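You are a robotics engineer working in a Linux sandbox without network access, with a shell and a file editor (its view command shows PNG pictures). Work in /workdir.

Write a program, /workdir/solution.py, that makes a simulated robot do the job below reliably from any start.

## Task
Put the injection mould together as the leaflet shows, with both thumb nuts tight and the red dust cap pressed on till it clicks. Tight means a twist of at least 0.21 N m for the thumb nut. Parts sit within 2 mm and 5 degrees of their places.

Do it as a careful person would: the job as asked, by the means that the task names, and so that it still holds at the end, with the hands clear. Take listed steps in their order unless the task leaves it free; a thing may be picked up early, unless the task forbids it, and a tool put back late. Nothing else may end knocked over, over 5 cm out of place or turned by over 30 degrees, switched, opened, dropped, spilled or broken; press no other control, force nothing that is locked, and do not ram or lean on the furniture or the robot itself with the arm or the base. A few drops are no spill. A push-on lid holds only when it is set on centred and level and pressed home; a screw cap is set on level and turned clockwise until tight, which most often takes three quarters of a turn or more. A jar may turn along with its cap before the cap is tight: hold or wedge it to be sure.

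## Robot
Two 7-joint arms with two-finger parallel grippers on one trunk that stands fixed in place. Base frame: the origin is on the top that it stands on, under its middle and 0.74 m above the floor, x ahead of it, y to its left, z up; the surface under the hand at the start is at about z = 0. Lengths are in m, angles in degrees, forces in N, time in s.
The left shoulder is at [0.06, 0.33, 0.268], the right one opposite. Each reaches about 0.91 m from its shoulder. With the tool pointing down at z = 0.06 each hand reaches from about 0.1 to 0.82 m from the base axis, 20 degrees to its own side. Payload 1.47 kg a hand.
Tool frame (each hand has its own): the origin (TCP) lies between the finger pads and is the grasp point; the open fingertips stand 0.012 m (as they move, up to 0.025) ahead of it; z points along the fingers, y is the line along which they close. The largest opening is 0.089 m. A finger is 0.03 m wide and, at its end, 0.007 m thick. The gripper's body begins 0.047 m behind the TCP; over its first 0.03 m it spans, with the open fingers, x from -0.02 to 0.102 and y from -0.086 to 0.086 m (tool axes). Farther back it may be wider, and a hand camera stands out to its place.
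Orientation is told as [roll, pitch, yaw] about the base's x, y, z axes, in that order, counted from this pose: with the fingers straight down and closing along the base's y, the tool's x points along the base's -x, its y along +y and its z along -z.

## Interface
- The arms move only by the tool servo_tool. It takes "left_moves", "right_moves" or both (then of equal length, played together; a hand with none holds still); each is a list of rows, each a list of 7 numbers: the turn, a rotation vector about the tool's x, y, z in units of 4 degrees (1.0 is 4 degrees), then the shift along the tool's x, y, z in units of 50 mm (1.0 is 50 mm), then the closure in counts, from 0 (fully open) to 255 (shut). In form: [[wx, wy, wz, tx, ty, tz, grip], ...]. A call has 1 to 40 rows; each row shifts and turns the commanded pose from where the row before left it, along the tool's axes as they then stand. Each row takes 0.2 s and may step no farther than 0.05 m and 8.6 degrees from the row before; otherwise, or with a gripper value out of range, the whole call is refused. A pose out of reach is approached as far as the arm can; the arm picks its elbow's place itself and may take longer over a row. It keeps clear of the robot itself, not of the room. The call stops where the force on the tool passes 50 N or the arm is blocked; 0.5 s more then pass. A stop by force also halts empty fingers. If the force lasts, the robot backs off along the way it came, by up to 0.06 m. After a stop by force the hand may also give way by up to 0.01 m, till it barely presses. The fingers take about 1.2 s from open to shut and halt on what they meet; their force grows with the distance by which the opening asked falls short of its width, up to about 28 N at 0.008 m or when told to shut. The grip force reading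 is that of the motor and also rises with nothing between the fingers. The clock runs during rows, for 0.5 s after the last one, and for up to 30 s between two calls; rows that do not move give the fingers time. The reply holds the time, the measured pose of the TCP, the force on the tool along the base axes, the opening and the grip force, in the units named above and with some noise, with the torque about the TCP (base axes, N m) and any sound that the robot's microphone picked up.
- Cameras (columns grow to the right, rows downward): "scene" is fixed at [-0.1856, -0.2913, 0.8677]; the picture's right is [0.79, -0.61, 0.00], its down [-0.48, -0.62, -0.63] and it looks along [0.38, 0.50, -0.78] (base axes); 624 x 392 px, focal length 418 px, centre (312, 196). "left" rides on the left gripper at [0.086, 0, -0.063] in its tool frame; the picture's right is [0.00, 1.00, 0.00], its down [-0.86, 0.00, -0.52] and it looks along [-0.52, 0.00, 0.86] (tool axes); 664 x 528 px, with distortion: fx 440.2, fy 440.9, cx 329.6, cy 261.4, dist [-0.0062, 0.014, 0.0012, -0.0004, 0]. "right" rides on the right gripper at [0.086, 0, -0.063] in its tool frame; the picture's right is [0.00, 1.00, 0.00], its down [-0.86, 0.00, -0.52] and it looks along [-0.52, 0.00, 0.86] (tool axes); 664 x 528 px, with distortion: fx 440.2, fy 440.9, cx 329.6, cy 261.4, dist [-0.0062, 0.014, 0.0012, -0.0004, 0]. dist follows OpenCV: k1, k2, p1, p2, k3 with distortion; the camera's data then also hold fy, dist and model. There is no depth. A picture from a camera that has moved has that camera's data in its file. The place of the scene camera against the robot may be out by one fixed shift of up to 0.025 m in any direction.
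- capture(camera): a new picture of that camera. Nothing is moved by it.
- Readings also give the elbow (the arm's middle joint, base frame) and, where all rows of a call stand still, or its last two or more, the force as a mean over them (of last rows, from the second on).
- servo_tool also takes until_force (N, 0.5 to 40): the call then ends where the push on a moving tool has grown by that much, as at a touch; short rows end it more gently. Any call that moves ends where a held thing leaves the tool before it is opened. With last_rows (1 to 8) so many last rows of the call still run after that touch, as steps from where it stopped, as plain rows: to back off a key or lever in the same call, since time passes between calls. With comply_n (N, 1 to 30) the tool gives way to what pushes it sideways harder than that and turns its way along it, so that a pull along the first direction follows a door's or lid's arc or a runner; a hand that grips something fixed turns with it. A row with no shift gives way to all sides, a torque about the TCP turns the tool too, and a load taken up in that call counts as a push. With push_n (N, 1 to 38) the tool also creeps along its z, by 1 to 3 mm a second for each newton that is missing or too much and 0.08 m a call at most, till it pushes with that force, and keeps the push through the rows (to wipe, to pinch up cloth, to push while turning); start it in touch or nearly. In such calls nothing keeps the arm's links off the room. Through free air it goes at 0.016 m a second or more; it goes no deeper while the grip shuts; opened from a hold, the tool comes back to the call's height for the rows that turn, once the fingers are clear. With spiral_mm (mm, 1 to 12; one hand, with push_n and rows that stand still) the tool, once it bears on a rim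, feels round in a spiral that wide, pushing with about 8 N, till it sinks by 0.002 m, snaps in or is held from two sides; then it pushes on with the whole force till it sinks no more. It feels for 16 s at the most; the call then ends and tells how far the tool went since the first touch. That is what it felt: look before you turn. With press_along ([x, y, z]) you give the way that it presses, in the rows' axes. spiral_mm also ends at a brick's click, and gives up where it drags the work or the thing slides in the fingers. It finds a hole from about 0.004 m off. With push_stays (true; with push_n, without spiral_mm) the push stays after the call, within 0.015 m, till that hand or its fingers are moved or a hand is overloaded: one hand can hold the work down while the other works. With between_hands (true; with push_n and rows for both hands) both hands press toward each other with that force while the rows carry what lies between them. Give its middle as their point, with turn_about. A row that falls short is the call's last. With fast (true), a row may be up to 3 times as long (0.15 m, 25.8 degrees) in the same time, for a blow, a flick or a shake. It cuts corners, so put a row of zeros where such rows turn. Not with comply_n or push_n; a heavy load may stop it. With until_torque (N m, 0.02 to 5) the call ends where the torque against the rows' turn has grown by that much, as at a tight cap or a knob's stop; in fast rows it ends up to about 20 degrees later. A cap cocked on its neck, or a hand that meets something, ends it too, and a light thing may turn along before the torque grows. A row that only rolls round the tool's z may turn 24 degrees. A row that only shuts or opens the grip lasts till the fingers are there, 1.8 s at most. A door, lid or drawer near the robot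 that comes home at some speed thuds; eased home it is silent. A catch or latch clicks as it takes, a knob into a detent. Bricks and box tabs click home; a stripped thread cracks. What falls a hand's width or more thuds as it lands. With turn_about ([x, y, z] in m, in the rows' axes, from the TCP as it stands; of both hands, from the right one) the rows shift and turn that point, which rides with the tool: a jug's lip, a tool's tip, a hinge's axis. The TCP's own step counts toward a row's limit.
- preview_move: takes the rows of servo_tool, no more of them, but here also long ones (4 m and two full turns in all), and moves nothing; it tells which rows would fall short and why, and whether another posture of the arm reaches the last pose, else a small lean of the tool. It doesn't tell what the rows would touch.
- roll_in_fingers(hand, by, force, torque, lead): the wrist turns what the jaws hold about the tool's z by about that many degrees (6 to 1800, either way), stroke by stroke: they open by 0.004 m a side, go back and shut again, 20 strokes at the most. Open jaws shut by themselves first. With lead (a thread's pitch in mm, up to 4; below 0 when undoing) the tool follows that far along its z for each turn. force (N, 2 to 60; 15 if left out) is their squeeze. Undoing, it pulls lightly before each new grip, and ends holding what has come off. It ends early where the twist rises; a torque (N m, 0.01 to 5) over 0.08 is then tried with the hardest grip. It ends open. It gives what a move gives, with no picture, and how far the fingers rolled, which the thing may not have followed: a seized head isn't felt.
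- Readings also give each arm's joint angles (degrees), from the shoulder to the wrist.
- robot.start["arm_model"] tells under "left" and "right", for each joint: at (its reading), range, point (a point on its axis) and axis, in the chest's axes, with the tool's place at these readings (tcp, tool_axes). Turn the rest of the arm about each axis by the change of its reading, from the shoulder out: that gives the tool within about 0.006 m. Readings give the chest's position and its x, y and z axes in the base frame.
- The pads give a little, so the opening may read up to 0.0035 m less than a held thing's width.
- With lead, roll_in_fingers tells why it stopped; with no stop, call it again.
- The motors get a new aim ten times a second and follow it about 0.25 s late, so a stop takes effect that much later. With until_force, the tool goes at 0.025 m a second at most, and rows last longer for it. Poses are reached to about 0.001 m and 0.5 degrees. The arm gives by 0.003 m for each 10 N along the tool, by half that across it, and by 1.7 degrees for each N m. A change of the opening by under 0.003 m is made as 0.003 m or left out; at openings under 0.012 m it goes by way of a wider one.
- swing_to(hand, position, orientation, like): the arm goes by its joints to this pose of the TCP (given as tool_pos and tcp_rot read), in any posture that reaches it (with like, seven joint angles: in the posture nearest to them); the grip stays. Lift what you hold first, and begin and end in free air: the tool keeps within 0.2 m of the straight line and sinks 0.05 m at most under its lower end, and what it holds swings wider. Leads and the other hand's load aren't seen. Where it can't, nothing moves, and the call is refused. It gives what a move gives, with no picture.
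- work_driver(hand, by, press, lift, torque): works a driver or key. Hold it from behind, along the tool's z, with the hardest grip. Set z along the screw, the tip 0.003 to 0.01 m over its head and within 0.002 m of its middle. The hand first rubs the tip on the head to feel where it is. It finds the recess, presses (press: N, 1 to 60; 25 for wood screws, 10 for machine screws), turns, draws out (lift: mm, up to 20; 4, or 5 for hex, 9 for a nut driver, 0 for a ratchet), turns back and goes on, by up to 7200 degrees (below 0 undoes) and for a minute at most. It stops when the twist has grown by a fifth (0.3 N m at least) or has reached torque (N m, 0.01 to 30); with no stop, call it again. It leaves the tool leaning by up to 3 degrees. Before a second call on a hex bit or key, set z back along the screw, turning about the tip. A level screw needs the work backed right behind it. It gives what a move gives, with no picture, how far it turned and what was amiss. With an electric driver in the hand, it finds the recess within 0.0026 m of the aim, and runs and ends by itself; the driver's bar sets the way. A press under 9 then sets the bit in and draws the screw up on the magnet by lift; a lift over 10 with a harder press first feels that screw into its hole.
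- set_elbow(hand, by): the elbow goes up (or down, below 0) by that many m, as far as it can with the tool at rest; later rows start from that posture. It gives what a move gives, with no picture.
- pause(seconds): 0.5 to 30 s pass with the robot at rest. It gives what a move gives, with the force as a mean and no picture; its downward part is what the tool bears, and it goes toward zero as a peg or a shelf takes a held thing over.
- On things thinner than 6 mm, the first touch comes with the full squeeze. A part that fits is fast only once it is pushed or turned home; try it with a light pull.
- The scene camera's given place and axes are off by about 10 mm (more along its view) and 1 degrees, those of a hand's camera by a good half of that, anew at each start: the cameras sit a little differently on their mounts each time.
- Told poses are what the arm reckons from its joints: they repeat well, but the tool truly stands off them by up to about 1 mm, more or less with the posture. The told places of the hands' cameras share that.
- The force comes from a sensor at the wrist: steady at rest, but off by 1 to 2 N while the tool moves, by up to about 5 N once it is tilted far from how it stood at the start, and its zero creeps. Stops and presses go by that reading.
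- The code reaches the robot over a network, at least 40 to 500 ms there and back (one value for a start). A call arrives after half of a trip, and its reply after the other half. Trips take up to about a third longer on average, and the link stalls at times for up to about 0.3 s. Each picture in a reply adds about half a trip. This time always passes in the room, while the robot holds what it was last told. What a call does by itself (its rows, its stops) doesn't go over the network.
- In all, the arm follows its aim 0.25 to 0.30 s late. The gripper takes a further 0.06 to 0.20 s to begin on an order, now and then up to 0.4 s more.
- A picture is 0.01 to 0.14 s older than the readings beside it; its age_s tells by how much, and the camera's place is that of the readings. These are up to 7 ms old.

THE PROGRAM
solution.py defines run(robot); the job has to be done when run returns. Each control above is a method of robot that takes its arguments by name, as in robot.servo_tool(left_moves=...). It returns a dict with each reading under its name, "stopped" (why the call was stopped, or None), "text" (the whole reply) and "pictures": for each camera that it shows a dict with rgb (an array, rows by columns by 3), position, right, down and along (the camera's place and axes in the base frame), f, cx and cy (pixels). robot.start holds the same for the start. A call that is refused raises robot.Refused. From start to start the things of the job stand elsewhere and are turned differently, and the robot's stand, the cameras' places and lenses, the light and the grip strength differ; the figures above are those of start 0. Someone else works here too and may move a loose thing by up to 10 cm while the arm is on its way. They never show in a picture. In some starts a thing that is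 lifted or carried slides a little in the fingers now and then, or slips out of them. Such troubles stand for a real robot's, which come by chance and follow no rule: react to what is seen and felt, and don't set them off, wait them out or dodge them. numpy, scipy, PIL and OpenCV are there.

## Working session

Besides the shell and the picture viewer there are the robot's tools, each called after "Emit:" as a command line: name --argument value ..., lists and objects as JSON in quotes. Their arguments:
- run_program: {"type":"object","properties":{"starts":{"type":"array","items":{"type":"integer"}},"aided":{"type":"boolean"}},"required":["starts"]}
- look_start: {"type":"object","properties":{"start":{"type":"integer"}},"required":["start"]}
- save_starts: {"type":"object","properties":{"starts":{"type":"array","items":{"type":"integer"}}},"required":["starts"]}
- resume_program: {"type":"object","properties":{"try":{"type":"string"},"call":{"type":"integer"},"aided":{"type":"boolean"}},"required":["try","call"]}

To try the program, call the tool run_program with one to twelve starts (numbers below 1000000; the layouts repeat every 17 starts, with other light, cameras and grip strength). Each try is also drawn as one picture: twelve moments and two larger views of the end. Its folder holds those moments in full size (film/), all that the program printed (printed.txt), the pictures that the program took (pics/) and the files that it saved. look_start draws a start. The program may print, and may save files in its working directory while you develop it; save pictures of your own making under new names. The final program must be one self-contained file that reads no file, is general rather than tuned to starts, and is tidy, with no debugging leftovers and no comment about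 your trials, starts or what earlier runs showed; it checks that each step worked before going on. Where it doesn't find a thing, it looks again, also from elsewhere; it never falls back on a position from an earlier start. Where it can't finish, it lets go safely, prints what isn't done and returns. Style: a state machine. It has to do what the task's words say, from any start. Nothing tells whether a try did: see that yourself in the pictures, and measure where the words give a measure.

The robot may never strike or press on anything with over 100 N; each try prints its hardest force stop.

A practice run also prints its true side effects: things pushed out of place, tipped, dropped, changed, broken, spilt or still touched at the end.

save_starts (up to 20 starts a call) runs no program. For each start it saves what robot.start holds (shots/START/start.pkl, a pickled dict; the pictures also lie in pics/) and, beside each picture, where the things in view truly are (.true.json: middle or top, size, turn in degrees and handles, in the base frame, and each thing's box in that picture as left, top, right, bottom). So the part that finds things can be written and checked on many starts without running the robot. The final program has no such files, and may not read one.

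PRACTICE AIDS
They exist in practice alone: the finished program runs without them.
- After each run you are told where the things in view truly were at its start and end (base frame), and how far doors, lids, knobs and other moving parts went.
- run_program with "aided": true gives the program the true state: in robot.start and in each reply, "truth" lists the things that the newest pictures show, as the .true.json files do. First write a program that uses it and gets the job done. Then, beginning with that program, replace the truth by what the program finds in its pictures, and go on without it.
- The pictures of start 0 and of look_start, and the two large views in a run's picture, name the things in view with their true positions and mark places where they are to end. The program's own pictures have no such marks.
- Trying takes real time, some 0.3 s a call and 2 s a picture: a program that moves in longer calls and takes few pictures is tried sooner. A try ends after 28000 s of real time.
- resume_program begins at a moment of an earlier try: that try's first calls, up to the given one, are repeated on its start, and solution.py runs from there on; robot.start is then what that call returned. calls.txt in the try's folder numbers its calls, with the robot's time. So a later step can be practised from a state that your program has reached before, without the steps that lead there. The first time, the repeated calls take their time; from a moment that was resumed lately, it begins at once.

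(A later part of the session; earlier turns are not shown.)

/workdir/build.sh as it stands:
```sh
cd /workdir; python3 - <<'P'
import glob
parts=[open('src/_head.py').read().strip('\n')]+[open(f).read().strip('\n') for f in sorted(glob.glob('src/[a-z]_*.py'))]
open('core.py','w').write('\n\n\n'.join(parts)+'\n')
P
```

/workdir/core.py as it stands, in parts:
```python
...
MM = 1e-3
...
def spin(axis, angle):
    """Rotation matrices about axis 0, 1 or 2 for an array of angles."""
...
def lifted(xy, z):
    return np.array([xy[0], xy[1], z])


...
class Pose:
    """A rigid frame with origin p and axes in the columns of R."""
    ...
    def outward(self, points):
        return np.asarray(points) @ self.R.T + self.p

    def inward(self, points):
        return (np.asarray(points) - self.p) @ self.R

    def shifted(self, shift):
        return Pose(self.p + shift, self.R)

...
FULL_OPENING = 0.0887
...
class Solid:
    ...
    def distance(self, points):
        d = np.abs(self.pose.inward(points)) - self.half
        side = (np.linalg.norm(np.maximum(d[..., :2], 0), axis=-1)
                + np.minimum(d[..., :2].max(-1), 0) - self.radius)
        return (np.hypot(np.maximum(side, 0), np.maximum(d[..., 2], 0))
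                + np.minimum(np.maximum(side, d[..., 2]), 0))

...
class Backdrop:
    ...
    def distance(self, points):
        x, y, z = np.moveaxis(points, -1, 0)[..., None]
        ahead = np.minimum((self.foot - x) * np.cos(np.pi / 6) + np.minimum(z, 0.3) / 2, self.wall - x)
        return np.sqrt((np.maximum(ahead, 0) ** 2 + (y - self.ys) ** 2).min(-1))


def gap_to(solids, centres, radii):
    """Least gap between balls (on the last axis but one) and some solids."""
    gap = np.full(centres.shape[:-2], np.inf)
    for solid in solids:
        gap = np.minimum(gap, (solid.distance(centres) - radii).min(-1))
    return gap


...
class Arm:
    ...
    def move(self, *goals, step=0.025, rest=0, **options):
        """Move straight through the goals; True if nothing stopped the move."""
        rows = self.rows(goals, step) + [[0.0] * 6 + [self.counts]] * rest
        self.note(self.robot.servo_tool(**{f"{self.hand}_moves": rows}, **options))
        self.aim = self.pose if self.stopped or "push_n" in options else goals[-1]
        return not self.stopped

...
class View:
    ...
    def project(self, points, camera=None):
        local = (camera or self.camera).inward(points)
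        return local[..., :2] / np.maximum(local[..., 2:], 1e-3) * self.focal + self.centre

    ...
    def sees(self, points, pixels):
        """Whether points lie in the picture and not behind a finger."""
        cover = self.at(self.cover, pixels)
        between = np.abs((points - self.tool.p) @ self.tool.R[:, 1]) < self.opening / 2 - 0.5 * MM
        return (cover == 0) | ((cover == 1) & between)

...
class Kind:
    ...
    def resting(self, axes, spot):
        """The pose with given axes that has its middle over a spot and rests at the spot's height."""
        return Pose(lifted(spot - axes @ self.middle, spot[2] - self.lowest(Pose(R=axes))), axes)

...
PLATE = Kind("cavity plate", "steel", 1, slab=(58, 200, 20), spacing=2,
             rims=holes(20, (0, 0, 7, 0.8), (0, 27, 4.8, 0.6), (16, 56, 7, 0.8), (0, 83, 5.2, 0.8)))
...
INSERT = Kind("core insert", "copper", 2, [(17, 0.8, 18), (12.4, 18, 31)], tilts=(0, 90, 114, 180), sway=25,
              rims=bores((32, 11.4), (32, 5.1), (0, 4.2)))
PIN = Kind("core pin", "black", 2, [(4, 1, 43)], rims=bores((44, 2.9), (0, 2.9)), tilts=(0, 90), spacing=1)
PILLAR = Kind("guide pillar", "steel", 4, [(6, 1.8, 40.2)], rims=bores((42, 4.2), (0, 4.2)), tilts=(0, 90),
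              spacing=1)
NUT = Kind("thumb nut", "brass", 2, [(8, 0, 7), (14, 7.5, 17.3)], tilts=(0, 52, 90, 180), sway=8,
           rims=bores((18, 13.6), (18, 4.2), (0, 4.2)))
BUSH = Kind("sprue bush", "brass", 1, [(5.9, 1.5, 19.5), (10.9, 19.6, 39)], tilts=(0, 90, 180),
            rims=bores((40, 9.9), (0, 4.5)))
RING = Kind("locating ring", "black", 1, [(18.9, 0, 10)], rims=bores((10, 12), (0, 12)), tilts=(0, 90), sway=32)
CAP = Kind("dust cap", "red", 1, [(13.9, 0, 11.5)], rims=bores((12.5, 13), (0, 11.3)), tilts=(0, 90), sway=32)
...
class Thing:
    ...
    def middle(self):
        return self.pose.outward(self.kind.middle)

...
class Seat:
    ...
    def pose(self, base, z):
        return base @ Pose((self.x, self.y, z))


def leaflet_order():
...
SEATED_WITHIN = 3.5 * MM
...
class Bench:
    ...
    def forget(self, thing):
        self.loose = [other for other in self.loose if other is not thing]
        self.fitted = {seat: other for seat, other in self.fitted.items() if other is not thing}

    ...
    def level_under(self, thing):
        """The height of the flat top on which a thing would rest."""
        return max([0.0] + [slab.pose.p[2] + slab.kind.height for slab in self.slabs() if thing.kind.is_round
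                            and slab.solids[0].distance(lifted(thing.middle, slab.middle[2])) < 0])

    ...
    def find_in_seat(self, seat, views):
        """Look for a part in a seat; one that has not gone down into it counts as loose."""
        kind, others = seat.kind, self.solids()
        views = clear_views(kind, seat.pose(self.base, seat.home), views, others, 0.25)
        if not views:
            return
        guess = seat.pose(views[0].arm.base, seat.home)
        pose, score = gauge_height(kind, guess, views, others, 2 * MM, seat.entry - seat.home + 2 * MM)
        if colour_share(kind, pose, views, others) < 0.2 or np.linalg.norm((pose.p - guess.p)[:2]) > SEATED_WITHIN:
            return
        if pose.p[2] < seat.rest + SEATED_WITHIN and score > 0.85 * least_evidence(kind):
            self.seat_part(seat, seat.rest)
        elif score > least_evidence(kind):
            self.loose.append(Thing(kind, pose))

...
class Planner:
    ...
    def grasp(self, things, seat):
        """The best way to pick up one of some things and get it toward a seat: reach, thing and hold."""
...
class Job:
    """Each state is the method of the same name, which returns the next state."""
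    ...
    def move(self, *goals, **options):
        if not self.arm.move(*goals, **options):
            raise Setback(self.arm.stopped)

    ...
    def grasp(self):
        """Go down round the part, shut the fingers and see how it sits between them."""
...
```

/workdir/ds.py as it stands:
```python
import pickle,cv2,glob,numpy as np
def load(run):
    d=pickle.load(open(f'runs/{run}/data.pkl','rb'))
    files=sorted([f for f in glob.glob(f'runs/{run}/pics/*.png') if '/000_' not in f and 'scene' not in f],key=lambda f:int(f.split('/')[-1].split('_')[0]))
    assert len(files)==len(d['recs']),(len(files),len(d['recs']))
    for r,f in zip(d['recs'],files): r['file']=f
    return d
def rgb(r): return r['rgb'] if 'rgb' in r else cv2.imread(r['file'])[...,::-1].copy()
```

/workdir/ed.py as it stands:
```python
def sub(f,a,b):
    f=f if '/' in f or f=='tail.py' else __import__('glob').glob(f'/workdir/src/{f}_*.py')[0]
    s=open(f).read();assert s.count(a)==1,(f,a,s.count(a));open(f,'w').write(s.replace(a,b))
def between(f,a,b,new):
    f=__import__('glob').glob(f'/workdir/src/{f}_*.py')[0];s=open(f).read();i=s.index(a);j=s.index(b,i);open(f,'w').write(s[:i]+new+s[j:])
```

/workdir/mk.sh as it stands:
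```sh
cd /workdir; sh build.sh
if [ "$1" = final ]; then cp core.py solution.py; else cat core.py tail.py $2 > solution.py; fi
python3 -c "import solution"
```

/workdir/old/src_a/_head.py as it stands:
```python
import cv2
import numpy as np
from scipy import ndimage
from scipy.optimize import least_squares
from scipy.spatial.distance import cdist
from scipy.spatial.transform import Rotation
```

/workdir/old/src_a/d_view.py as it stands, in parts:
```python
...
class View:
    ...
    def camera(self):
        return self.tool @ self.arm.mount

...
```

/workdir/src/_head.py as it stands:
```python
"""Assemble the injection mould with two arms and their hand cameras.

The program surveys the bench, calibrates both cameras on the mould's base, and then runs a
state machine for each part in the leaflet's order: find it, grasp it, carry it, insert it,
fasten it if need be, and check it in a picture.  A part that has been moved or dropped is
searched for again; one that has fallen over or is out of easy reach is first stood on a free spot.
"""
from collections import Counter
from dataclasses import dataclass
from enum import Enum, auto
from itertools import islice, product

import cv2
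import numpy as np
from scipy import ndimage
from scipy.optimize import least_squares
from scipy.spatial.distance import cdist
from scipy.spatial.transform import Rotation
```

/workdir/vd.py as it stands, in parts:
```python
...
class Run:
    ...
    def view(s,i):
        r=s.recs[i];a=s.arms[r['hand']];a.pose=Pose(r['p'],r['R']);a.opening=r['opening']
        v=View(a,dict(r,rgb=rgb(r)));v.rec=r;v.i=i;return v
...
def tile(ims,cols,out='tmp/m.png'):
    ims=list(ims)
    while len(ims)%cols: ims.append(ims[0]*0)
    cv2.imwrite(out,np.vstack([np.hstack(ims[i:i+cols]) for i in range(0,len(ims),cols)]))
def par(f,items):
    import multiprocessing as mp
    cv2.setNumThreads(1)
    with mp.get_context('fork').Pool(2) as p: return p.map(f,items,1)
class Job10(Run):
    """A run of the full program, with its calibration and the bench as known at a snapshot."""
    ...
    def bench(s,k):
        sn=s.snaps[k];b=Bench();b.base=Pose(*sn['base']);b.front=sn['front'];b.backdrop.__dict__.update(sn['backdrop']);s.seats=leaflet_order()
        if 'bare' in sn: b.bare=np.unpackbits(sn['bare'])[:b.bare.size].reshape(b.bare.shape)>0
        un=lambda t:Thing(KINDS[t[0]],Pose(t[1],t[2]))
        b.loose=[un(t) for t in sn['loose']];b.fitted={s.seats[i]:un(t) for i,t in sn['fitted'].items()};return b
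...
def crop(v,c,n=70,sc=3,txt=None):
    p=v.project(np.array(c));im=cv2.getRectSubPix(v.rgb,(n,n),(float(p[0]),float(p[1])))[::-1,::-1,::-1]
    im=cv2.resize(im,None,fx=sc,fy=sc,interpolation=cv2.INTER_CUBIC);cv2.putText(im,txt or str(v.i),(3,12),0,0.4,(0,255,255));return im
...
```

```bash
cd /workdir; python3 - <<'E'
from ed import *
sub('g','seat.rest + SEATED_WITHIN and','seat.rest + 5 * MM and')
E
cat > drop2.py <<'E'

RNG = np.random.default_rng()
CHANCES = {INSERT: 0.4, PIN: 0.5, PILLAR: 0.35, NUT: 0.4, BUSH: 0.6, RING: 0.6, CAP: 0.6, PLATE: 0.3}
class DropJob(DevJob):
    tried = set()
    def carry(s):
        arm = s.arm
        if s.seat not in s.tried:
            s.tried.add(s.seat)
            if RNG.random() < CHANCES[s.hold.kind] and s.hold.seat:
                goal = s.hold.seat.pose(s.bench.base, 0).p; far = RNG.uniform(0.0, 1.0) ** 1.5 * np.linalg.norm((arm.pose.p - goal)[:2]) + 0.001
                def swing(q):
                    ok = Arm.swing(arm, q)
                    if ok and np.linalg.norm((arm.pose.p - goal)[:2]) < far + 0.01:
                        del arm.swing
                        a = RNG.uniform(-3.1, 3.1); g = arm.aim.shifted(0.012 * np.array([np.cos(a), np.sin(a), 0])) @ Pose(R=spin(0, RNG.uniform(-0.1, 0.1)) @ spin(1, RNG.uniform(-0.1, 0.1)))
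                        arm.counts = max(255 * (1 - (s.hold.width + 0.008) / FULL_OPENING), 0); arm.move(g, step=0.003, rest=2)
                        print('   DROP', s.hold.kind.name, (arm.pose.p - s.bench.base.p) * 1e3); arm.stopped = 'the held thing left the tool'; return False
                    return ok
                arm.swing = swing
        try: return Job.carry(s)
        finally: arm.__dict__.pop('swing', None)
_run = run
def run(robot): _run(robot, DropJob)
E
sh mk.sh dev drop2.py
```

```text
(no output)
```

Emit:
run_program --starts '[19,29,30,31,32,33,34,35]' --aided true

```text
start 19: the program ran to its end; ended at 2264 s after 1214 calls; force stops 0; side effects: none; picture: runs/016_start19/film.png
truly, at the start (base frame, m): guide pillar middle [0.196, 0.564, 0.021], turned -101.0 degrees; guide pillar middle [0.349, 0.474, 0.021], turned -113.0 degrees; guide pillar middle [0.1, 0.547, 0.021], turned 86.0 degrees; guide pillar middle [0.315, 0.488, 0.021], turned 29.0 degrees; core insert middle [0.202, 0.37, 0.016], turned 166.0 degrees; core pin middle [0.337, -0.038, 0.027], turned -125.0 degrees; core insert middle [0.426, 0.448, 0.016], turned -30.0 degrees; core pin middle [0.312, -0.074, 0.027], turned -125.0 degrees; cavity plate middle [0.42, 0.24, 0.01], turned 65.0 degrees; sprue bush middle [0.181, 0.188, 0.02], turned 153.0 degrees; locating ring middle [0.277, 0.035, 0.005], turned -148.0 degrees; thumb nut middle [0.414, -0.195, 0.009], turned -66.0 degrees; thumb nut middle [0.448, -0.026, 0.009], turned -63.0 degrees; pillar block middle [0.26, 0.505, 0.008], turned -90.0 degrees; pin block middle [0.31, -0.077, 0.008], turned -125.0 degrees; mould leaflet middle [0.612, 0.208, 0.133], turned -87.0 degrees
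truly, at the end (base frame, m): guide pillar middle [0.264, 0.276, 0.033], turned 169.0 degrees; guide pillar middle [0.296, 0.164, 0.033], turned 173.0 degrees; guide pillar middle [0.264, 0.164, 0.033], turned -19.0 degrees; guide pillar middle [0.296, 0.276, 0.033], turned -76.0 degrees; core pin middle [0.28, 0.193, 0.034], turned -77.0 degrees; core pin middle [0.28, 0.247, 0.034], turned -81.0 degrees; cavity plate middle [0.28, 0.221, 0.04], turned 90.0 degrees; locating ring middle [0.281, 0.22, 0.055], turned -50.0 degrees; dust cap middle [0.28, 0.22, 0.067], turned -78.0 degrees; thumb nut middle [0.28, 0.137, 0.059], turned -166.0 degrees; thumb nut middle [0.28, 0.303, 0.059], turned -70.0 degrees
The mould is assembled. setbacks 19

start 29: the program ran to its end; ended at 2648 s after 1392 calls; force stops 0; side effects: none; picture: runs/016_start29/film.png
truly, at the start (base frame, m): guide pillar middle [0.431, 0.157, 0.021], turned 74.0 degrees; guide pillar middle [0.275, 0.396, 0.021], turned -149.0 degrees; guide pillar middle [0.209, 0.179, 0.021], turned 125.0 degrees; guide pillar middle [0.37, 0.253, 0.021], turned -117.0 degrees; core insert middle [0.17, -0.024, 0.016], turned -49.0 degrees; core pin middle [0.369, -0.214, 0.027], turned -74.0 degrees; core insert middle [0.375, 0.126, 0.016], turned -161.0 degrees; core pin middle [0.381, -0.257, 0.027], turned -74.0 degrees; cavity plate middle [0.392, -0.049, 0.01], turned -97.0 degrees; sprue bush middle [0.458, -0.203, 0.02], turned 51.0 degrees; dust cap middle [0.185, -0.177, 0.006], turned 42.0 degrees; thumb nut middle [0.198, -0.118, 0.009], turned -14.0 degrees; thumb nut middle [0.166, -0.405, 0.009], turned 177.0 degrees; mould leaflet middle [0.602, -0.047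, 0.133], turned -94.0 degrees; pillar block middle [0.26, 0.255, 0.008], turned -90.0 degrees; pin block middle [0.382, -0.261, 0.008], turned -74.0 degrees
truly, at the end (base frame, m): guide pillar middle [0.296, -0.086, 0.033], turned -15.0 degrees; guide pillar middle [0.264, -0.086, 0.033], turned 85.0 degrees; guide pillar middle [0.296, 0.026, 0.033], turned 177.0 degrees; guide pillar middle [0.264, 0.026, 0.033], turned 48.0 degrees; core pin middle [0.28, -0.003, 0.034], turned 0.0 degrees; core insert middle [0.28, -0.057, 0.028], turned -146.0 degrees; core pin middle [0.28, -0.057, 0.034], turned -44.0 degrees; cavity plate middle [0.28, -0.03, 0.04], turned -90.0 degrees; locating ring middle [0.28, -0.03, 0.055], turned -156.0 degrees; dust cap middle [0.281, -0.03, 0.067], turned 57.0 degrees; thumb nut middle [0.28, 0.053, 0.059], turned 28.0 degrees; thumb nut middle [0.28, -0.113, 0.059], turned -117.0 degrees
The mould is assembled. setbacks 31

start 30: the program ran to its end; ended at 1793 s after 856 calls; force stops 0; side effects: none; picture: runs/016_start30/film.png
truly, at the start (base frame, m): guide pillar middle [0.474, 0.219, 0.021], turned 37.0 degrees; guide pillar middle [0.421, 0.269, 0.021], turned -105.0 degrees; guide pillar middle [0.4, 0.388, 0.021], turned 46.0 degrees; guide pillar middle [0.123, -0.025, 0.021], turned 113.0 degrees; core insert middle [0.481, 0.346, 0.016], turned 110.0 degrees; core insert middle [0.177, 0.047, 0.016], turned 175.0 degrees; core pin middle [0.192, -0.127, 0.027], turned -52.0 degrees; cavity plate middle [0.394, 0.142, 0.01], turned 101.0 degrees; sprue bush middle [0.328, -0.169, 0.02], turned -177.0 degrees; locating ring middle [0.315, -0.357, 0.005], turned -36.0 degrees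; dust cap middle [0.338, -0.099, 0.006], turned 108.0 degrees; thumb nut middle [0.405, -0.064, 0.009], turned -118.0 degrees; thumb nut middle [0.223, -0.328, 0.009], turned -97.0 degrees; mould leaflet middle [0.61, 0.019, 0.133], turned -92.0 degrees; pin block middle [0.195, -0.13, 0.008], turned -52.0 degrees; pillar block middle [0.26, 0.355, 0.008], turned -90.0 degrees
truly, at the end (base frame, m): guide pillar middle [0.264, 0.126, 0.033], turned 127.0 degrees; guide pillar middle [0.296, 0.014, 0.033], turned -41.0 degrees; guide pillar middle [0.296, 0.126, 0.033], turned -59.0 degrees; guide pillar middle [0.264, 0.014, 0.033], turned -157.0 degrees; core insert middle [0.28, 0.043, 0.028], turned 38.0 degrees; core pin middle [0.28, 0.043, 0.034], turned -30.0 degrees; core pin middle [0.28, 0.097, 0.034], turned 11.0 degrees; cavity plate middle [0.28, 0.07, 0.04], turned 90.0 degrees; locating ring middle [0.281, 0.07, 0.055], turned 16.0 degrees; dust cap middle [0.281, 0.07, 0.067], turned 107.0 degrees; thumb nut middle [0.28, 0.153, 0.059], turned 164.0 degrees; thumb nut middle [0.28, -0.013, 0.059], turned -103.0 degrees
The mould is assembled. setbacks 9

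start 31: the program ran to its end; ended at 825 s after 443 calls; force stops 0; side effects: none; picture: runs/016_start31/film.png
truly, at the start (base frame, m): guide pillar middle [0.298, 0.117, 0.021], turned 9.0 degrees; guide pillar middle [0.315, -0.154, 0.021], turned 176.0 degrees; guide pillar middle [0.402, -0.074, 0.021], turned 59.0 degrees; guide pillar middle [0.287, 0.2, 0.021], turned -93.0 degrees; core insert middle [0.158, -0.077, 0.016], turned -14.0 degrees; core pin middle [0.102, -0.439, 0.027], turned -120.0 degrees; core insert middle [0.287, 0.029, 0.016], turned 32.0 degrees; core pin middle [0.079, -0.477, 0.027], turned -120.0 degrees; cavity plate middle [0.35, -0.294, 0.01], turned 87.0 degrees; sprue bush middle [0.161, -0.579, 0.02], turned 78.0 degrees; locating ring middle [0.427, -0.409, 0.005], turned 42.0 degrees; dust cap middle [0.334, -0.631, 0.006], turned -72.0 degrees; thumb nut middle [0.27, -0.572, 0.009], turned 115.0 degrees; thumb nut middle [0.284, -0.504, 0.009], turned -106.0 degrees; mould leaflet middle [0.543, -0.132, 0.133], turned -91.0 degrees; pillar block middle [0.21, 0.055, 0.008], turned -90.0 degrees
truly, at the end (base frame, m): guide pillar middle [0.312, -0.269, 0.006], turned 9.0 degrees; guide pillar middle [0.246, -0.174, 0.033], turned 176.0 degrees; guide pillar middle [0.246, -0.286, 0.033], turned 59.0 degrees; guide pillar middle [0.214, -0.174, 0.033], turned -107.0 degrees; core insert middle [0.23, -0.203, 0.028], turned 32.0 degrees; core pin middle [0.23, -0.203, 0.034], turned -46.0 degrees; core insert middle [0.231, -0.257, 0.028], turned 52.0 degrees; core pin middle [0.231, -0.257, 0.034], turned 58.0 degrees; cavity plate middle [0.35, -0.294, 0.01], turned 87.0 degrees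; sprue bush middle [0.161, -0.579, 0.02], turned 78.0 degrees; locating ring middle [0.427, -0.409, 0.005], turned 42.0 degrees; dust cap middle [0.334, -0.631, 0.006], turned -72.0 degrees; thumb nut middle [0.27, -0.572, 0.009], turned 115.0 degrees; thumb nut middle [0.284, -0.504, 0.009], turned -106.0 degrees
Not done: guide pillar, cavity plate, thumb nut, thumb nut, sprue bush, locating ring, dust cap. setbacks 7

start 32: the program ran to its end; ended at 2842 s after 1523 calls; force stops 0; side effects: none; picture: runs/016_start32/film.png
truly, at the start (base frame, m): guide pillar middle [0.232, -0.05, 0.021], turned -144.0 degrees; guide pillar middle [0.336, 0.053, 0.021], turned 22.0 degrees; guide pillar middle [0.102, 0.145, 0.021], turned 98.0 degrees; guide pillar middle [0.426, 0.221, 0.021], turned 146.0 degrees; core insert middle [0.323, -0.017, 0.016], turned -77.0 degrees; core pin middle [0.335, -0.444, 0.027], turned -88.0 degrees; core insert middle [0.355, 0.127, 0.016], turned 30.0 degrees; core pin middle [0.337, -0.488, 0.027], turned -88.0 degrees; cavity plate middle [0.406, -0.257, 0.01], turned -117.0 degrees; sprue bush middle [0.2, -0.267, 0.02], turned -129.0 degrees; locating ring middle [0.186, -0.177, 0.005], turned -42.0 degrees; dust cap middle [0.477, -0.568, 0.006], turned -59.0 degrees; mould leaflet middle [0.608, -0.206, 0.133], turned -90.0 degrees; pin block middle [0.337, -0.492, 0.008], turned -88.0 degrees; pillar block middle [0.26, 0.105, 0.008], turned -90.0 degrees
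truly, at the end (base frame, m): guide pillar middle [0.296, -0.124, 0.033], turned -114.0 degrees; guide pillar middle [0.296, -0.236, 0.033], turned 22.0 degrees; guide pillar middle [0.264, -0.124, 0.033], turned -142.0 degrees; guide pillar middle [0.264, -0.236, 0.033], turned -48.0 degrees; core pin middle [0.28, -0.207, 0.034], turned 13.0 degrees; core insert middle [0.28, -0.207, 0.028], turned -30.0 degrees; core pin middle [0.28, -0.153, 0.034], turned -42.0 degrees; cavity plate middle [0.281, -0.18, 0.04], turned -90.0 degrees; locating ring middle [0.281, -0.18, 0.055], turned 63.0 degrees; dust cap middle [0.281, -0.18, 0.068], turned -85.0 degrees; thumb nut middle [0.28, -0.097, 0.059], turned 0.0 degrees; thumb nut middle [0.28, -0.263, 0.059], turned -150.0 degrees
The mould is assembled. setbacks 32

start 33: the program ran to its end; ended at 467 s after 258 calls; force stops 0; side effects: none; picture: runs/016_start33/film.png
truly, at the start (base frame, m): guide pillar middle [0.093, 0.233, 0.021], turned 16.0 degrees; guide pillar middle [0.304, 0.191, 0.021], turned -179.0 degrees; guide pillar middle [0.265, 0.123, 0.021], turned -146.0 degrees; guide pillar middle [0.456, 0.154, 0.021], turned 155.0 degrees; core insert middle [0.338, 0.311, 0.016], turned 97.0 degrees; core pin middle [0.284, -0.243, 0.027], turned -87.0 degrees; core insert middle [0.454, 0.224, 0.016], turned 144.0 degrees; core pin middle [0.286, -0.287, 0.027], turned -87.0 degrees; cavity plate middle [0.373, -0.008, 0.01], turned -80.0 degrees; sprue bush middle [0.433, -0.283, 0.02], turned -116.0 degrees; locating ring middle [0.176, -0.322, 0.005], turned -34.0 degrees; dust cap middle [0.471, -0.196, 0.006], turned 103.0 degrees; thumb nut middle [0.378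, -0.156, 0.009], turned 41.0 degrees; thumb nut middle [0.204, -0.143, 0.009], turned -137.0 degrees; mould leaflet middle [0.609, -0.03, 0.133], turned -90.0 degrees; pillar block middle [0.26, 0.255, 0.008], turned -90.0 degrees
truly, at the end (base frame, m): guide pillar middle [0.093, 0.233, 0.021], turned 16.0 degrees; guide pillar middle [0.304, 0.191, 0.021], turned -179.0 degrees; guide pillar middle [0.265, 0.123, 0.021], turned -146.0 degrees; guide pillar middle [0.456, 0.154, 0.021], turned 155.0 degrees; core insert middle [0.28, -0.057, 0.028], turned 45.0 degrees; core pin middle [0.335, -0.014, 0.004], turned -4.0 degrees; core insert middle [0.28, -0.003, 0.028], turned 149.0 degrees; core pin middle [0.28, -0.003, 0.034], turned -87.0 degrees; cavity plate middle [0.373, -0.008, 0.01], turned -80.0 degrees; sprue bush middle [0.433, -0.283, 0.02], turned -116.0 degrees; locating ring middle [0.176, -0.322, 0.005], turned -34.0 degrees; dust cap middle [0.471, -0.196, 0.006], turned 103.0 degrees; thumb nut middle [0.378, -0.156, 0.009], turned 41.0 degrees; thumb nut middle [0.204, -0.143, 0.009], turned -137.0 degrees
Not done: core pin, guide pillar, guide pillar, guide pillar, guide pillar, cavity plate, thumb nut, thumb nut, sprue bush, locating ring, dust cap. setbacks 6

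start 34: the program ran to its end; ended at 3058 s after 1389 calls; force stops 0; side effects: none; picture: runs/016_start34/film.png
truly, at the start (base frame, m): guide pillar middle [0.208, 0.408, 0.021], turned 39.0 degrees; guide pillar middle [0.398, 0.354, 0.021], turned 14.0 degrees; guide pillar middle [0.363, 0.325, 0.021], turned -121.0 degrees; core insert middle [0.471, 0.138, 0.016], turned 174.0 degrees; core insert middle [0.54, 0.395, 0.016], turned 74.0 degrees; cavity plate middle [0.391, 0.099, 0.01], turned -81.0 degrees; sprue bush middle [0.137, 0.021, 0.02], turned -2.0 degrees; locating ring middle [0.45, -0.172, 0.005], turned 39.0 degrees; dust cap middle [0.478, -0.004, 0.006], turned -84.0 degrees; thumb nut middle [0.108, -0.16, 0.009], turned -108.0 degrees; thumb nut middle [0.436, -0.083, 0.009], turned -143.0 degrees; mould leaflet middle [0.609, 0.12, 0.133], turned -90.0 degrees; pillar block middle [0.26, 0.405, 0.008], turned -90.0 degrees; pin block middle [0.26, -0.145, 0.008], turned -90.0 degrees; yellow scrap tray middle [0.27, 0.795, 0.013], turned -90.0 degrees
truly, at the end (base frame, m): guide pillar middle [0.264, 0.176, 0.033], turned -153.0 degrees; guide pillar middle [0.296, 0.176, 0.033], turned -91.0 degrees; guide pillar middle [0.296, 0.064, 0.033], turned 150.0 degrees; guide pillar middle [0.264, 0.064, 0.033], turned -71.0 degrees; core insert middle [0.28, 0.093, 0.028], turned 74.0 degrees; core pin middle [0.28, 0.093, 0.034], turned -124.0 degrees; core pin middle [0.281, 0.147, 0.034], turned 0.0 degrees; cavity plate middle [0.28, 0.12, 0.04], turned -90.0 degrees; sprue bush middle [0.28, 0.12, 0.05], turned -56.0 degrees; locating ring middle [0.28, 0.12, 0.055], turned 46.0 degrees; dust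 cap middle [0.28, 0.12, 0.067], turned -38.0 degrees; thumb nut middle [0.28, 0.037, 0.059], turned -54.0 degrees; thumb nut middle [0.28, 0.203, 0.059], turned -179.0 degrees
The mould is assembled. setbacks 25

start 35: the program ran to its end; ended at 952 s after 439 calls; force stops 0; side effects: none; picture: runs/016_start35/film.png
truly, at the start (base frame, m): guide pillar middle [0.354, 0.373, 0.021], turned 11.0 degrees; guide pillar middle [0.21, 0.195, 0.021], turned -170.0 degrees; guide pillar middle [0.36, 0.435, 0.021], turned -59.0 degrees; guide pillar middle [0.361, 0.525, 0.021], turned 157.0 degrees; core insert middle [0.416, 0.338, 0.016], turned 125.0 degrees; core pin middle [0.328, -0.045, 0.027], turned -127.0 degrees; core insert middle [0.161, 0.573, 0.016], turned -118.0 degrees; cavity plate middle [0.412, 0.17, 0.01], turned -86.0 degrees; sprue bush middle [0.103, -0.011, 0.02], turned 12.0 degrees; locating ring middle [0.35, -0.2, 0.005], turned -112.0 degrees; dust cap middle [0.449, -0.096, 0.006], turned -159.0 degrees; thumb nut middle [0.164, -0.202, 0.009], turned -143.0 degrees; thumb nut middle [0.162, 0.061, 0.009], turned -89.0 degrees; pillar block middle [0.26, 0.405, 0.008], turned -90.0 degrees; pin block middle [0.3, -0.084, 0.008], turned -127.0 degrees; mould leaflet middle [0.597, 0.202, 0.133], turned -87.0 degrees
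truly, at the end (base frame, m): guide pillar middle [0.354, 0.373, 0.021], turned 11.0 degrees; guide pillar middle [0.21, 0.195, 0.021], turned -170.0 degrees; guide pillar middle [0.36, 0.435, 0.021], turned -59.0 degrees; guide pillar middle [0.361, 0.525, 0.021], turned 157.0 degrees; core insert middle [0.28, 0.147, 0.028], turned 98.0 degrees; core pin middle [0.286, 0.072, 0.039], turned -166.0 degrees; core insert middle [0.28, 0.093, 0.028], turned 157.0 degrees; core pin middle [0.28, 0.147, 0.034], turned -106.0 degrees; cavity plate middle [0.412, 0.17, 0.01], turned -86.0 degrees; sprue bush middle [0.103, -0.011, 0.02], turned 12.0 degrees; locating ring middle [0.35, -0.2, 0.005], turned -112.0 degrees; dust cap middle [0.449, -0.096, 0.006], turned -159.0 degrees; thumb nut middle [0.164, -0.202, 0.009], turned -143.0 degrees; thumb nut middle [0.162, 0.061, 0.009], turned -89.0 degrees
Not done: core pin, guide pillar, guide pillar, guide pillar, guide pillar, cavity plate, thumb nut, thumb nut, sprue bush, locating ring, dust cap. setbacks 2
```

```bash
cd /workdir; for s in 31 33 35; do echo "#### $s"; grep -E "DROP|^==|^[a-z_]+: |REFUSED|new |^No" runs/016_start$s/log.txt | cut -c1-150 | tail -9; done; python3 - <<'E'
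from vd import *
ims=[]
for s,c in ((31,(0.312,-0.269,0.006)),(33,(0.335,-0.014,0.004)),(35,(0.286,0.072,0.039))):
    r=Job10(f'016_start{s}');vs=[r.view(i) for i in range(len(r.recs)-30,len(r.recs))]
    vs=[v for v in vs if v.sees(np.array(c),v.project(np.array(c))) and v.rec['tag'].startswith('search') and any(np.linalg.norm(np.subtract(t['centre'],c))<0.004 for t in v.rec['truth'])]
    vs=sorted(vs,key=lambda v:np.linalg.norm(v.camera.p-c))[:4]
    ims+=[crop(v,c,n=150,sc=2) for v in vs]+[np.zeros((300,300,3),np.uint8)]*(4-len(vs))
    print([t for t in vs[0].rec['truth'] if np.linalg.norm(np.subtract(t['centre'],c))<0.004])
tile(ims,4)
E
```

```text
#### 31
== guide pillar [297.9 116.4  21. ] tilt 0 left hd 0 lean -0 c 0.74  cpu 1
   DROP guide pillar [ 51.1  -0.9 175.4]
carry: the held thing left the tool
recover: the guide pillar is not in the fingers
   new guide pillar[ 314.4 -268.2    6. ]/90 gone [] missing [] cpu 12
== guide pillar [402.2 -75.   21. ] tilt 0 left hd 90 lean -0 c 0.79  cpu 1
== guide pillar [287.  200.1  21. ] tilt 0 left hd 105 lean -0 c 0.96  cpu 0
No guide pillar is within reach.
Not done: guide pillar, cavity plate, thumb nut, thumb nut, sprue bush, locating ring, dust cap.
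#### 33
   new  gone [] missing [] cpu 2
== core pin [ 283.  -243.4   27. ] tilt 0 left hd 45 lean -0 c 0.75  cpu 1
   DROP core pin [  1.2  14.6 165.3]
carry: the held thing left the tool
recover: the core pin is not in the fingers
   new core pin[334.7 -14.    4. ]/90 gone [] missing [] cpu 11
== core pin [ 285.3 -287.    27. ] tilt 0 left hd 15 lean -0 c 0.80  cpu 0
No core pin is within reach.
Not done: core pin, guide pillar, guide pillar, guide pillar, guide pillar, cavity plate, thumb nut, thumb nut, sprue bush, locating ring, dust cap.
#### 35
carry: the held thing left the tool
recover: the core pin is not in the fingers
   new  gone [] missing ['core pin'] cpu 10
   new  gone [] missing ['core pin'] cpu 19
   new  gone [] missing ['core pin'] cpu 24
   new  gone [] missing ['core pin'] cpu 17
   new  gone [] missing ['core pin'] cpu 23
No core pin is to be found.
Not done: core pin, guide pillar, guide pillar, guide pillar, guide pillar, cavity plate, thumb nut, thumb nut, sprue bush, locating ring, dust cap.
[{'name': 'guide pillar', 'centre': [0.312, -0.269, 0.006], 'size': [0.012, 0.012, 0.042], 'yaw': 9.0, 'tilt': 90, 'foot_top_z': [-0.002, 0.015]}]
[{'name': 'core pin', 'centre': [0.335, -0.014, 0.004], 'size': [0.008, 0.008, 0.044], 'yaw': -4.0, 'tilt': 90, 'foot_top_z': [-0.002, 0.01]}]
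[{'name': 'core pin', 'centre': [0.286, 0.072, 0.039], 'size': [0.008, 0.008, 0.044], 'yaw': -166.0, 'tilt': 128, 'foot_top_z': [0.021, 0.057]}]
```

View /workdir/tmp/m.png

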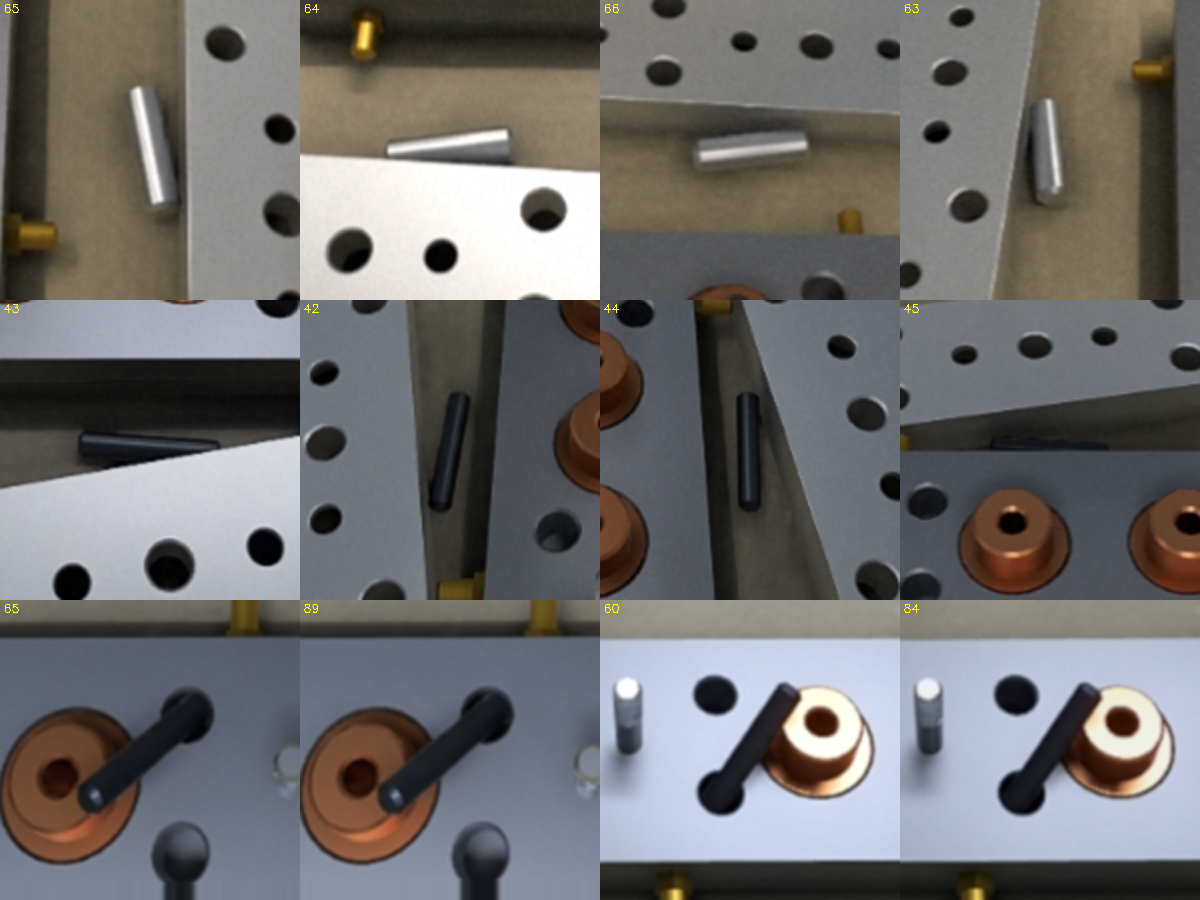

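```bash
cd /workdir; cat > t50.py <<'E'
from vd import *
from collections import defaultdict
NAMES=[f'015_start{i}' for i in (17,18,20,21,22,23,24,25,26,27,28)]+['016_start19','016_start31','016_start33']
CASES=[(PIN,90),(PIN,90),(PILLAR,90),(PILLAR,90),(PILLAR,90),(BUSH,90),(NUT,0),(NUT,180),(NUT,52),(CAP,0),(CAP,180),(RING,0),(INSERT,0),(INSERT,114)]
def cases(name,n):
    r=Job10(name);rng=np.random.default_rng(int(name[9:]));order=leaflet_order()
    for j in range(n):
        kind,tilt=CASES[j%len(CASES)];si=next(i for i,s in enumerate(order) if s.kind is kind)
        ks=[k for k,sn in enumerate(r.snaps) if sn['state']=='APPROACH' and sn['seat']==si]
        if not ks: continue
        b=r.bench(ks[0]);seat=r.seats[si];b.forget(next(t for t in b.loose if t.kind is kind))
        solids=b.solids()+[b.backdrop]
        for _ in range(200):
            p=lifted(b.base.p[:2]+rng.uniform((-0.18,-0.35),(0.2,0.35)),0);hd=rng.uniform(-np.pi,np.pi)
            way=spin(2,hd+np.pi/2)[:,0]*rng.choice((1,-1));pose=kind.resting(spin(2,hd)@spin(1,np.radians(tilt)),p)
            pts=lambda q:q.outward(np.concatenate([kind.hull[::2],kind.hull[::2]*(1,1,0.5),kind.hull[::2]*(1,1,0.25),kind.hull[::2]*(1,1,0.75)]))
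            if gap_to(solids,pts(pose),0.0)<0.005 or b.level_under(Thing(kind,pose))>0: continue
            gone=0
            while (g:=gap_to(solids,pts(pose),0.0))>0.0004 and gone<0.1: pose=pose.shifted(way*g);gone+=g
            if gone<0.1 and pose.p[0]>0.02: break
        hit=min(range(len(solids)),key=lambda i:solids[i].distance(pts(pose)).min())
        what='backdrop' if hit==len(solids)-1 else 'foot' if hit<5 else 'base' if hit<12 else [t for t in b.things for s in t.solids][hit-12].kind.name
        if tilt==90 and kind.is_round and what in('base','cavity plate','pin block','pillar block','backdrop') and rng.random()<0.7:
            # it swings round toward the wall after the first touch
            P=pts(pose);c=P[solids[hit].distance(P).argmin()];sgn=np.sign(np.cross(pose.outward(kind.middle)-c,way)[2])
            for _ in range(int(rng.uniform(5,80))):
                q=Pose(c)@Pose(R=spin(2,sgn*np.radians(1)))@Pose(-c)@pose
                for _ in range(3): q=q.shifted(-way*max(0.0003-gap_to(solids,pts(q),0.0),0))
                if gap_to(solids,pts(q),0.0)<0 or np.linalg.norm(q.outward(pose.inward(c))-c)>0.004: break
                pose=q
        th=Thing(kind,pose);b.loose.append(th);yield b,th,seat,what,j
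def f(name):
    out=[]
    for b,th,seat,what,j in cases(name,28):
        P=Planner(b);t0=time.time();plan=P.grasp([th],seat);how='own'
        if not plan and hasattr(P,'make_room'): plan=P.make_room([th]);how='room'
        out.append((th.kind.name,what,how if plan else 'NONE',name,j,th.middle.round(3),round(time.time()-t0,1)))
    return out
if __name__=='__main__':
    res=sum(par(f,NAMES),[]);pickle.dump(res,open('tmp/t50.pkl','wb'));T=defaultdict(Counter)
    for r in res: T[r[0]][r[2]]+=1;T['@'+r[1]][r[2]]+=1;T['all'][r[2]]+=1
    for k in sorted(T): print(k,dict(T[k]))
    print('cpu',np.percentile([r[-1] for r in res],[50,90,100]))
    print(Counter((r[0],r[1]) for r in res if r[2]=='NONE').most_common())
E
sh build.sh; time python3 t50.py
```

```text
@backdrop {'own': 28, 'NONE': 16}
@base {'own': 56, 'NONE': 19}
@cavity plate {'own': 18, 'NONE': 3}
@core insert {'own': 1}
@dust cap {'own': 15, 'NONE': 2}
@foot {'NONE': 26, 'own': 16}
@guide pillar {'NONE': 2, 'own': 21}
@locating ring {'own': 11}
@pillar block {'own': 43, 'NONE': 10}
@pin block {'own': 44, 'NONE': 6}
@sprue bush {'own': 11}
@thumb nut {'own': 9, 'NONE': 1}
all {'own': 273, 'NONE': 85}
core insert {'own': 37, 'NONE': 19}
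core pin {'own': 41, 'NONE': 15}
dust cap {'own': 44, 'NONE': 4}
guide pillar {'NONE': 22, 'own': 56}
locating ring {'own': 23, 'NONE': 1}
sprue bush {'own': 19, 'NONE': 5}
thumb nut {'own': 53, 'NONE': 19}
cpu [0.3 1.  6.9]
[(('guide pillar', 'foot'), 9), (('core pin', 'foot'), 7), (('core insert', 'base'), 5), (('thumb nut', 'backdrop'), 5), (('guide pillar', 'backdrop'), 5), (('guide pillar', 'base'), 4), (('core pin', 'backdrop'), 3), (('thumb nut', 'pin block'), 3), (('core pin', 'base'), 3), (('thumb nut', 'base'), 3), (('thumb nut', 'pillar block'), 3), (('core insert', 'pillar block'), 3), (('core insert', 'foot'), 3), (('core insert', 'guide pillar'), 2), (('sprue bush', 'foot'), 2), (('thumb nut', 'foot'), 2), (('core insert', 'backdrop'), 2), (('dust cap', 'base'), 2), (('core insert', 'pin block'), 2), (('core pin', 'pillar block'), 2), (('thumb nut', 'dust cap'), 2), (('core insert', 'cavity plate'), 2), (('sprue bush', 'base'), 2), (('dust cap', 'foot'), 2), (('guide pillar', 'pillar block'), 2), (('sprue bush', 'backdrop'), 1), (('guide pillar', 'pin block'), 1), (('guide pillar', 'cavity plate'), 1), (('thumb nut', 'thumb nut'), 1), (('locating ring', 'foot'), 1)]
real	1m48.580s
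user	3m33.419s
sys	0m0.128s
```

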